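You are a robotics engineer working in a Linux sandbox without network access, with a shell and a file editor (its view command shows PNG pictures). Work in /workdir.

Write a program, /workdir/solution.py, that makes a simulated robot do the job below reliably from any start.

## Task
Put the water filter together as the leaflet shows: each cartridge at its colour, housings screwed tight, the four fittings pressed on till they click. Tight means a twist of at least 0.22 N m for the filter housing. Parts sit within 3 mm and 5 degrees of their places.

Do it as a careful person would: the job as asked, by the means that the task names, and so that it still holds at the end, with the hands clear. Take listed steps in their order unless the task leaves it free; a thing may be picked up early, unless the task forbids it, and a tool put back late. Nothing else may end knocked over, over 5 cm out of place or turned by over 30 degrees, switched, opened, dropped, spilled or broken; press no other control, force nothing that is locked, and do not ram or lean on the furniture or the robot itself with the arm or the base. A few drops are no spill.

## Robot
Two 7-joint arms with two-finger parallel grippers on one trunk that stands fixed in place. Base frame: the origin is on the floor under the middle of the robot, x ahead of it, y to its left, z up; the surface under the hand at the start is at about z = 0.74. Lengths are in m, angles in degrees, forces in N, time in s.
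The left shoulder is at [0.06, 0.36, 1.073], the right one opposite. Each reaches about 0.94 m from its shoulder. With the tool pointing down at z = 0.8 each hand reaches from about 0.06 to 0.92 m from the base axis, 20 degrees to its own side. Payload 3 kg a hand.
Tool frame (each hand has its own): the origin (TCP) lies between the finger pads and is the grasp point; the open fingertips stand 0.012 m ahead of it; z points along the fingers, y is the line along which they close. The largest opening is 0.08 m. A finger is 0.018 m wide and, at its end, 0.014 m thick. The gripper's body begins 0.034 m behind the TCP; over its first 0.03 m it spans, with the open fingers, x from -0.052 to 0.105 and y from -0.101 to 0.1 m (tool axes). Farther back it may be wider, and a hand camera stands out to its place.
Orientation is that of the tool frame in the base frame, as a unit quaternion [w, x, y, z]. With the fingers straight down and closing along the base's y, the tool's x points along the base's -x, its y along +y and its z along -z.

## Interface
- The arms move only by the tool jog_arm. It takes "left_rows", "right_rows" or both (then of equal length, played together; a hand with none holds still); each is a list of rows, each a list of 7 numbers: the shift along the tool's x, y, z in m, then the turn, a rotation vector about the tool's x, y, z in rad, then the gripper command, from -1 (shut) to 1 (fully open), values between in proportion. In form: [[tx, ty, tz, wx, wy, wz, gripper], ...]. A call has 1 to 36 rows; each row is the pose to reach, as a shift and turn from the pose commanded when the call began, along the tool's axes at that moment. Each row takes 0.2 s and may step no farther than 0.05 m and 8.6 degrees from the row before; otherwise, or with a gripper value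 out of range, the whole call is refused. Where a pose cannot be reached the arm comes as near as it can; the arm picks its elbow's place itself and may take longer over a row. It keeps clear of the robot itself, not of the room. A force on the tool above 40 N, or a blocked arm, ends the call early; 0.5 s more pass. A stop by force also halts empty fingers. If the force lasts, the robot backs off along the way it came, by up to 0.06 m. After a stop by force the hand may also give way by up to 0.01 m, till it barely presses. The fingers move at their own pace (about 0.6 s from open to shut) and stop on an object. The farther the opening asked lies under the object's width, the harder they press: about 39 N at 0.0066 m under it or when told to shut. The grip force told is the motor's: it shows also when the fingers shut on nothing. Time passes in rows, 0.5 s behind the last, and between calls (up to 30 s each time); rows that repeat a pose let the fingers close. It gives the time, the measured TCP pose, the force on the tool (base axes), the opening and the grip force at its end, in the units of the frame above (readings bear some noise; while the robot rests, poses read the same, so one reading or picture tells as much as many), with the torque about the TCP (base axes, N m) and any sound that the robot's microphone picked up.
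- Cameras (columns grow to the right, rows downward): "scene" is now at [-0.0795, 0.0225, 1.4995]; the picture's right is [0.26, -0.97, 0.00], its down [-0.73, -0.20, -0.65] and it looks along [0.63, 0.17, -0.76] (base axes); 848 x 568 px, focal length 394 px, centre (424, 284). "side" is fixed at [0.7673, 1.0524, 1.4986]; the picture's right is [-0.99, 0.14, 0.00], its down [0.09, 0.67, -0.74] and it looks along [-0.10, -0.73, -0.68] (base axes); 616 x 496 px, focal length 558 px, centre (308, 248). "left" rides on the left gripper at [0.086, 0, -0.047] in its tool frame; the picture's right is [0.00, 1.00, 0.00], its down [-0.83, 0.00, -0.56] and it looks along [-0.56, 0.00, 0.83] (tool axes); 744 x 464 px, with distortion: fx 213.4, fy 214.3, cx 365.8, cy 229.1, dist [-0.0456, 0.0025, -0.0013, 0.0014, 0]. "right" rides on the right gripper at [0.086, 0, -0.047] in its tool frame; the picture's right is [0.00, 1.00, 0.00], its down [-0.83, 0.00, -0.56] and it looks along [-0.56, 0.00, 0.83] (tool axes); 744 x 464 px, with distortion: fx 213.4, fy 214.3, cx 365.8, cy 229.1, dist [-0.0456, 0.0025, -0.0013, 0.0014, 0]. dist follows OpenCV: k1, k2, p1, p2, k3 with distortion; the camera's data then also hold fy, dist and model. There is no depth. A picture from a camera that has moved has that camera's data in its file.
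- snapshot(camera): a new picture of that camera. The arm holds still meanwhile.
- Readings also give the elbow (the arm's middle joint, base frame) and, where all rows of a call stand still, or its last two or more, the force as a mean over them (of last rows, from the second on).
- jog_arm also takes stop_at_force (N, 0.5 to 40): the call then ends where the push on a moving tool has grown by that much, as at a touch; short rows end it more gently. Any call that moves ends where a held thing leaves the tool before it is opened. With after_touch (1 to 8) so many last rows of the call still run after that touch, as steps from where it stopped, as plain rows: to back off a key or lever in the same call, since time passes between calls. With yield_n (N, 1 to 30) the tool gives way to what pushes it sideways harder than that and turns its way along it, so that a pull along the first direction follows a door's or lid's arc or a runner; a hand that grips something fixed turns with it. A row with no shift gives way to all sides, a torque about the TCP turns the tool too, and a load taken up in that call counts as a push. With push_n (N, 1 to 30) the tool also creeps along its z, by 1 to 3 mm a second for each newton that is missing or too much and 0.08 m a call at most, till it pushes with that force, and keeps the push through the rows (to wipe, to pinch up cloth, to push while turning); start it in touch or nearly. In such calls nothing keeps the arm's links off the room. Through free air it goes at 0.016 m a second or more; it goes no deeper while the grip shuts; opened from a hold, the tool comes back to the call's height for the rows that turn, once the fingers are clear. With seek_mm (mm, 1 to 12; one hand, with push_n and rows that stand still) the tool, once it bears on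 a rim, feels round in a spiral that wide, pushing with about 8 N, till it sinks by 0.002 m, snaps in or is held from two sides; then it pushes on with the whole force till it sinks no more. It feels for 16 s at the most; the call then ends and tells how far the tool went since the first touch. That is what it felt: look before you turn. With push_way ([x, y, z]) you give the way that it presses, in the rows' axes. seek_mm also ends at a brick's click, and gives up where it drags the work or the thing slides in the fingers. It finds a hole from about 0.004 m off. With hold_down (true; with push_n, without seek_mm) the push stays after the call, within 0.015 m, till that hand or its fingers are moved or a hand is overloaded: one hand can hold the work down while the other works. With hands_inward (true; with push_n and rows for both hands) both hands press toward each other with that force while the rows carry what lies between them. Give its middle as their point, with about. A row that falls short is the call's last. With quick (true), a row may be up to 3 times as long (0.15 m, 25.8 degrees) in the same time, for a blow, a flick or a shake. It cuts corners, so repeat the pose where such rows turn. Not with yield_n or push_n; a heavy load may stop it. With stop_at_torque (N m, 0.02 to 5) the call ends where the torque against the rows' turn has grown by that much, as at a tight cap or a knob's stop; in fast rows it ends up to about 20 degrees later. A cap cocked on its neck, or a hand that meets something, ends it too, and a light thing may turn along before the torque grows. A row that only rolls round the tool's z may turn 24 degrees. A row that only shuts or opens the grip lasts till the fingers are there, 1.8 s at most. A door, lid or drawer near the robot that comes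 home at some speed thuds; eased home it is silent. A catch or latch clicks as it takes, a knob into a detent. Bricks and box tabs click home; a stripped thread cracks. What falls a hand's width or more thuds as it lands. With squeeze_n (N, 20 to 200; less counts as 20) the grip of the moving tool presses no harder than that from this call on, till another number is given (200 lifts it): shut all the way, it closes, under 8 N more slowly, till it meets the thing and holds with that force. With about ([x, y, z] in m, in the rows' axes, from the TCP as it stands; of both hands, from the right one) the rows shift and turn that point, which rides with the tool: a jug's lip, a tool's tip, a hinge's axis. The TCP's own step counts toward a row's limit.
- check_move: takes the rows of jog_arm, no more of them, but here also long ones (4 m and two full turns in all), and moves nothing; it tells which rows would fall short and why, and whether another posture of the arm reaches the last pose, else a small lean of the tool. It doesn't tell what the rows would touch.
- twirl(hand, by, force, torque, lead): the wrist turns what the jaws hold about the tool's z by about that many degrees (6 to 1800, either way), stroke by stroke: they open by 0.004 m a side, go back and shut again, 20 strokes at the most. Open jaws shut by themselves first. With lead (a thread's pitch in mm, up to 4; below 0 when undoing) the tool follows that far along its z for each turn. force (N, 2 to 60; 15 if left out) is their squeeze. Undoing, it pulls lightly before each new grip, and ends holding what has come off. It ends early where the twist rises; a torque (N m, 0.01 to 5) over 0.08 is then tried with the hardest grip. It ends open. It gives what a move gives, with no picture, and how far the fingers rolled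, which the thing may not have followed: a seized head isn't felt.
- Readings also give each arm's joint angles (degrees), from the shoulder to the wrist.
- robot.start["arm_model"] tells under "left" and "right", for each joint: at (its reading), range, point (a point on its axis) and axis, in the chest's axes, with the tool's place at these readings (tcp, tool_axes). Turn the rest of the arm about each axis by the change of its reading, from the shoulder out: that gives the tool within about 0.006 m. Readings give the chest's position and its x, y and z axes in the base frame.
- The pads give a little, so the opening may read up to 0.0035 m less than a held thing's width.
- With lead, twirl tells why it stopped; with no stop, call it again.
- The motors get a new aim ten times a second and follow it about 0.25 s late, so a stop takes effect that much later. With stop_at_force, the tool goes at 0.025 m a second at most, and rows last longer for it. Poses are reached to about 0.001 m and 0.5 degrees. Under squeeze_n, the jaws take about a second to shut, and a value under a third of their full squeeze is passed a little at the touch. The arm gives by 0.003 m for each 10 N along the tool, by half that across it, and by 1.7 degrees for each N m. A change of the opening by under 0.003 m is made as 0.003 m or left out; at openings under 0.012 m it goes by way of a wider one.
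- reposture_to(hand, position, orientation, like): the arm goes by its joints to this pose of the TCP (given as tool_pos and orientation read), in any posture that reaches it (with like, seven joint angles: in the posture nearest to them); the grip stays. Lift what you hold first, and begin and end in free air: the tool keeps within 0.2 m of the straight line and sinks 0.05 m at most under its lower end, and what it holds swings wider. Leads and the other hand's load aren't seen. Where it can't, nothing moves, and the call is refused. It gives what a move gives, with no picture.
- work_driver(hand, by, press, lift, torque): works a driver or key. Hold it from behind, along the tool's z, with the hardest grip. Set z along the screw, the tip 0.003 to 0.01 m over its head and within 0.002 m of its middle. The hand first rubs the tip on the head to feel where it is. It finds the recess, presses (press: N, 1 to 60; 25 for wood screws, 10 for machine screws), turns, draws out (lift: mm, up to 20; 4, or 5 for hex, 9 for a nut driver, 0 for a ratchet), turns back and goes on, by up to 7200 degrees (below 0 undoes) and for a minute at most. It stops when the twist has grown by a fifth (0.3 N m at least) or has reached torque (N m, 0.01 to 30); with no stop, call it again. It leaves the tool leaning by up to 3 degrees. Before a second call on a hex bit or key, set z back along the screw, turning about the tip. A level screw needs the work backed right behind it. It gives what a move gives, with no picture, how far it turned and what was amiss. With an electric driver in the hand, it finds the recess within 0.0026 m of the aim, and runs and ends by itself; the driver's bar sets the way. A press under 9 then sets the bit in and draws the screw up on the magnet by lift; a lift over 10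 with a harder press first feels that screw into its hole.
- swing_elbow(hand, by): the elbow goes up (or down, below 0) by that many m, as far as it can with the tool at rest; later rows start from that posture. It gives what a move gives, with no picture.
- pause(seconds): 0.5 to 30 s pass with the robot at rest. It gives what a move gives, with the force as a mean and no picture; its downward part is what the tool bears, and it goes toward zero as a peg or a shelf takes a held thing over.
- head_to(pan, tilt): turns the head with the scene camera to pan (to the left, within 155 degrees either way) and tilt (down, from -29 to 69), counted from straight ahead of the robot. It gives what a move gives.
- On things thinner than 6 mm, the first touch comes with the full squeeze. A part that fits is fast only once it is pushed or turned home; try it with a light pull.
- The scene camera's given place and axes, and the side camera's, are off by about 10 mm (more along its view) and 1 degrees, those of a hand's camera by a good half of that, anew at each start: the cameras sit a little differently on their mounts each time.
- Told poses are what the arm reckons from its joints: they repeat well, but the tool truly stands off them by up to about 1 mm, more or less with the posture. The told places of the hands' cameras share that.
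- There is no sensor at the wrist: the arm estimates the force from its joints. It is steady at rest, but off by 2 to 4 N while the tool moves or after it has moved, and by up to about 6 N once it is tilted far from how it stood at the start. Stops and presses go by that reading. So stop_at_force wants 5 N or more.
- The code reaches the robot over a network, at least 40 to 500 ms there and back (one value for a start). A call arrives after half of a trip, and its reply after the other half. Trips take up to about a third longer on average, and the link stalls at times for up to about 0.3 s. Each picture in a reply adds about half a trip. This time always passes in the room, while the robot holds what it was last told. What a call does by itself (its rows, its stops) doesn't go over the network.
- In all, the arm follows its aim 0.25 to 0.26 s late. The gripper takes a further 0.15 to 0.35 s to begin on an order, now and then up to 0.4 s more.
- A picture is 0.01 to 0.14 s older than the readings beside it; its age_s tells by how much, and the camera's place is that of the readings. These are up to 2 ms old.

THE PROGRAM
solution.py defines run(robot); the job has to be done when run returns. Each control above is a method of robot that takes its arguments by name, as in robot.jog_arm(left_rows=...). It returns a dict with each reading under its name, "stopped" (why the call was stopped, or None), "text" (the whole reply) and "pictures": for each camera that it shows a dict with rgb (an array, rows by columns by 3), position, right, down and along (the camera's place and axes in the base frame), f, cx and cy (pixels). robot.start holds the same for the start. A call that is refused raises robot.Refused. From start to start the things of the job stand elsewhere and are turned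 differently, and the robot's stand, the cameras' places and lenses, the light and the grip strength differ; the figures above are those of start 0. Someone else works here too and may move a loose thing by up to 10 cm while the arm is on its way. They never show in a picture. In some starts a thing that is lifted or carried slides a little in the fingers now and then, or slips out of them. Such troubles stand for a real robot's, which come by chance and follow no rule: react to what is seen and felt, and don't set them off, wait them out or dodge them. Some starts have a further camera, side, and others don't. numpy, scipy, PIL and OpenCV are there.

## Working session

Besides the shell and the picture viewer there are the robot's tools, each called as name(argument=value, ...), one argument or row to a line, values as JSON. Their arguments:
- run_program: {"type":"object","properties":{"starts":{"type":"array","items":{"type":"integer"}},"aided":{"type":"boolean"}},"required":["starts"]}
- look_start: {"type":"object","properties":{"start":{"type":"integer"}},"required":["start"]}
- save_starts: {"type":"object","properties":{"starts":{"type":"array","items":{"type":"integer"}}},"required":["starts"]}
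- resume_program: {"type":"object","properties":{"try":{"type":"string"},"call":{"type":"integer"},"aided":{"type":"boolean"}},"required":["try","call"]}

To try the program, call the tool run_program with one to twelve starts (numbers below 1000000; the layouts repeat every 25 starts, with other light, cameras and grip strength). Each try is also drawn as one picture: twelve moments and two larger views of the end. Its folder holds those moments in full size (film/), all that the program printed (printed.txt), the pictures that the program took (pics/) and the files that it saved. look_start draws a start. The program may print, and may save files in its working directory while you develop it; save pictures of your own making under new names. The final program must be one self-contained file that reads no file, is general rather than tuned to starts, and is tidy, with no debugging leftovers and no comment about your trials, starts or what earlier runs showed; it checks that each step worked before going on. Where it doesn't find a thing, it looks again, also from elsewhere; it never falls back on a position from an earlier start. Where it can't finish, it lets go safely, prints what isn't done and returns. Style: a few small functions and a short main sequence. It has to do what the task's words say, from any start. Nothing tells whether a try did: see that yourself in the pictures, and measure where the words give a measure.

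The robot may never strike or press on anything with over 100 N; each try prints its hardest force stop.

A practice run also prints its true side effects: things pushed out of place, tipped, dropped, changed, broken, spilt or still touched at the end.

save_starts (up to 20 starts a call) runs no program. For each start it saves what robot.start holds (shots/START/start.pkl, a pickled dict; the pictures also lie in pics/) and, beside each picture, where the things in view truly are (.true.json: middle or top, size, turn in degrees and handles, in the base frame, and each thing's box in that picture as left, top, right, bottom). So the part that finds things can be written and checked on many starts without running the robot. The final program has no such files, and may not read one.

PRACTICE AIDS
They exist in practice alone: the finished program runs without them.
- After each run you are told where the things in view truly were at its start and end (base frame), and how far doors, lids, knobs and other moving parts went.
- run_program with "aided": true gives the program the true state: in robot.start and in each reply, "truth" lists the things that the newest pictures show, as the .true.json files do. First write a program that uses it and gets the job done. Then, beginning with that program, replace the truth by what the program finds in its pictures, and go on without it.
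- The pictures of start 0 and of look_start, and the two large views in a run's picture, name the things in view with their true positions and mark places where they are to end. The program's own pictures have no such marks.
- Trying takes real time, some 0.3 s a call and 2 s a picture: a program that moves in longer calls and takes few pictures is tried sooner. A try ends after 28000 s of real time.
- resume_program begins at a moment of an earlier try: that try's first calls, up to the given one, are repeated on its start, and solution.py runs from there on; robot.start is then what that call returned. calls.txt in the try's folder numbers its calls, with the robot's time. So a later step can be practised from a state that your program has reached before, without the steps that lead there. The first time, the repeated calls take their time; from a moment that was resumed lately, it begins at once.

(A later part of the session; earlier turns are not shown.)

View /workdir/runs/056_start137/film.png

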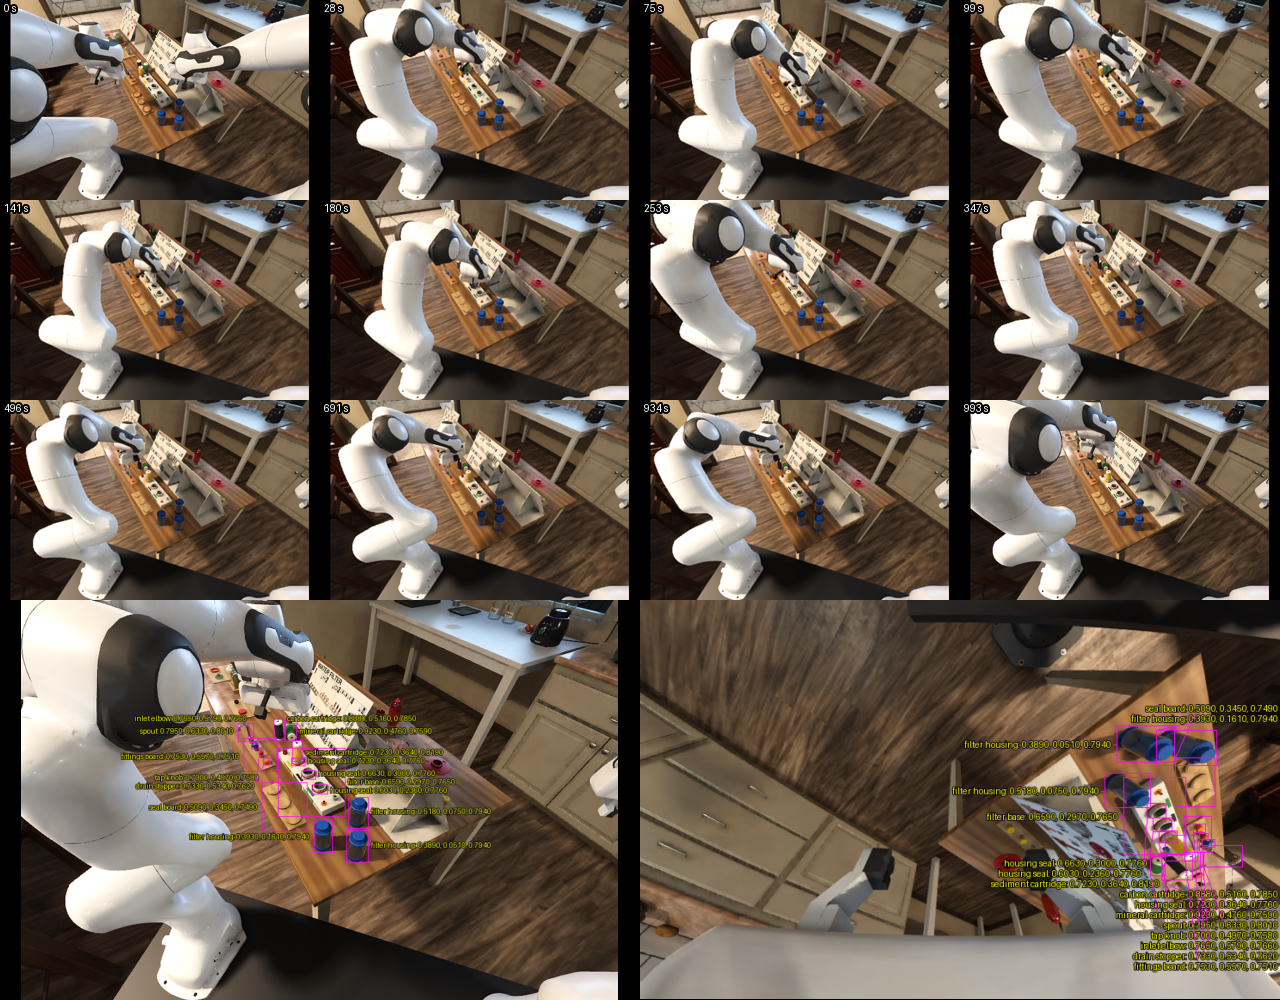

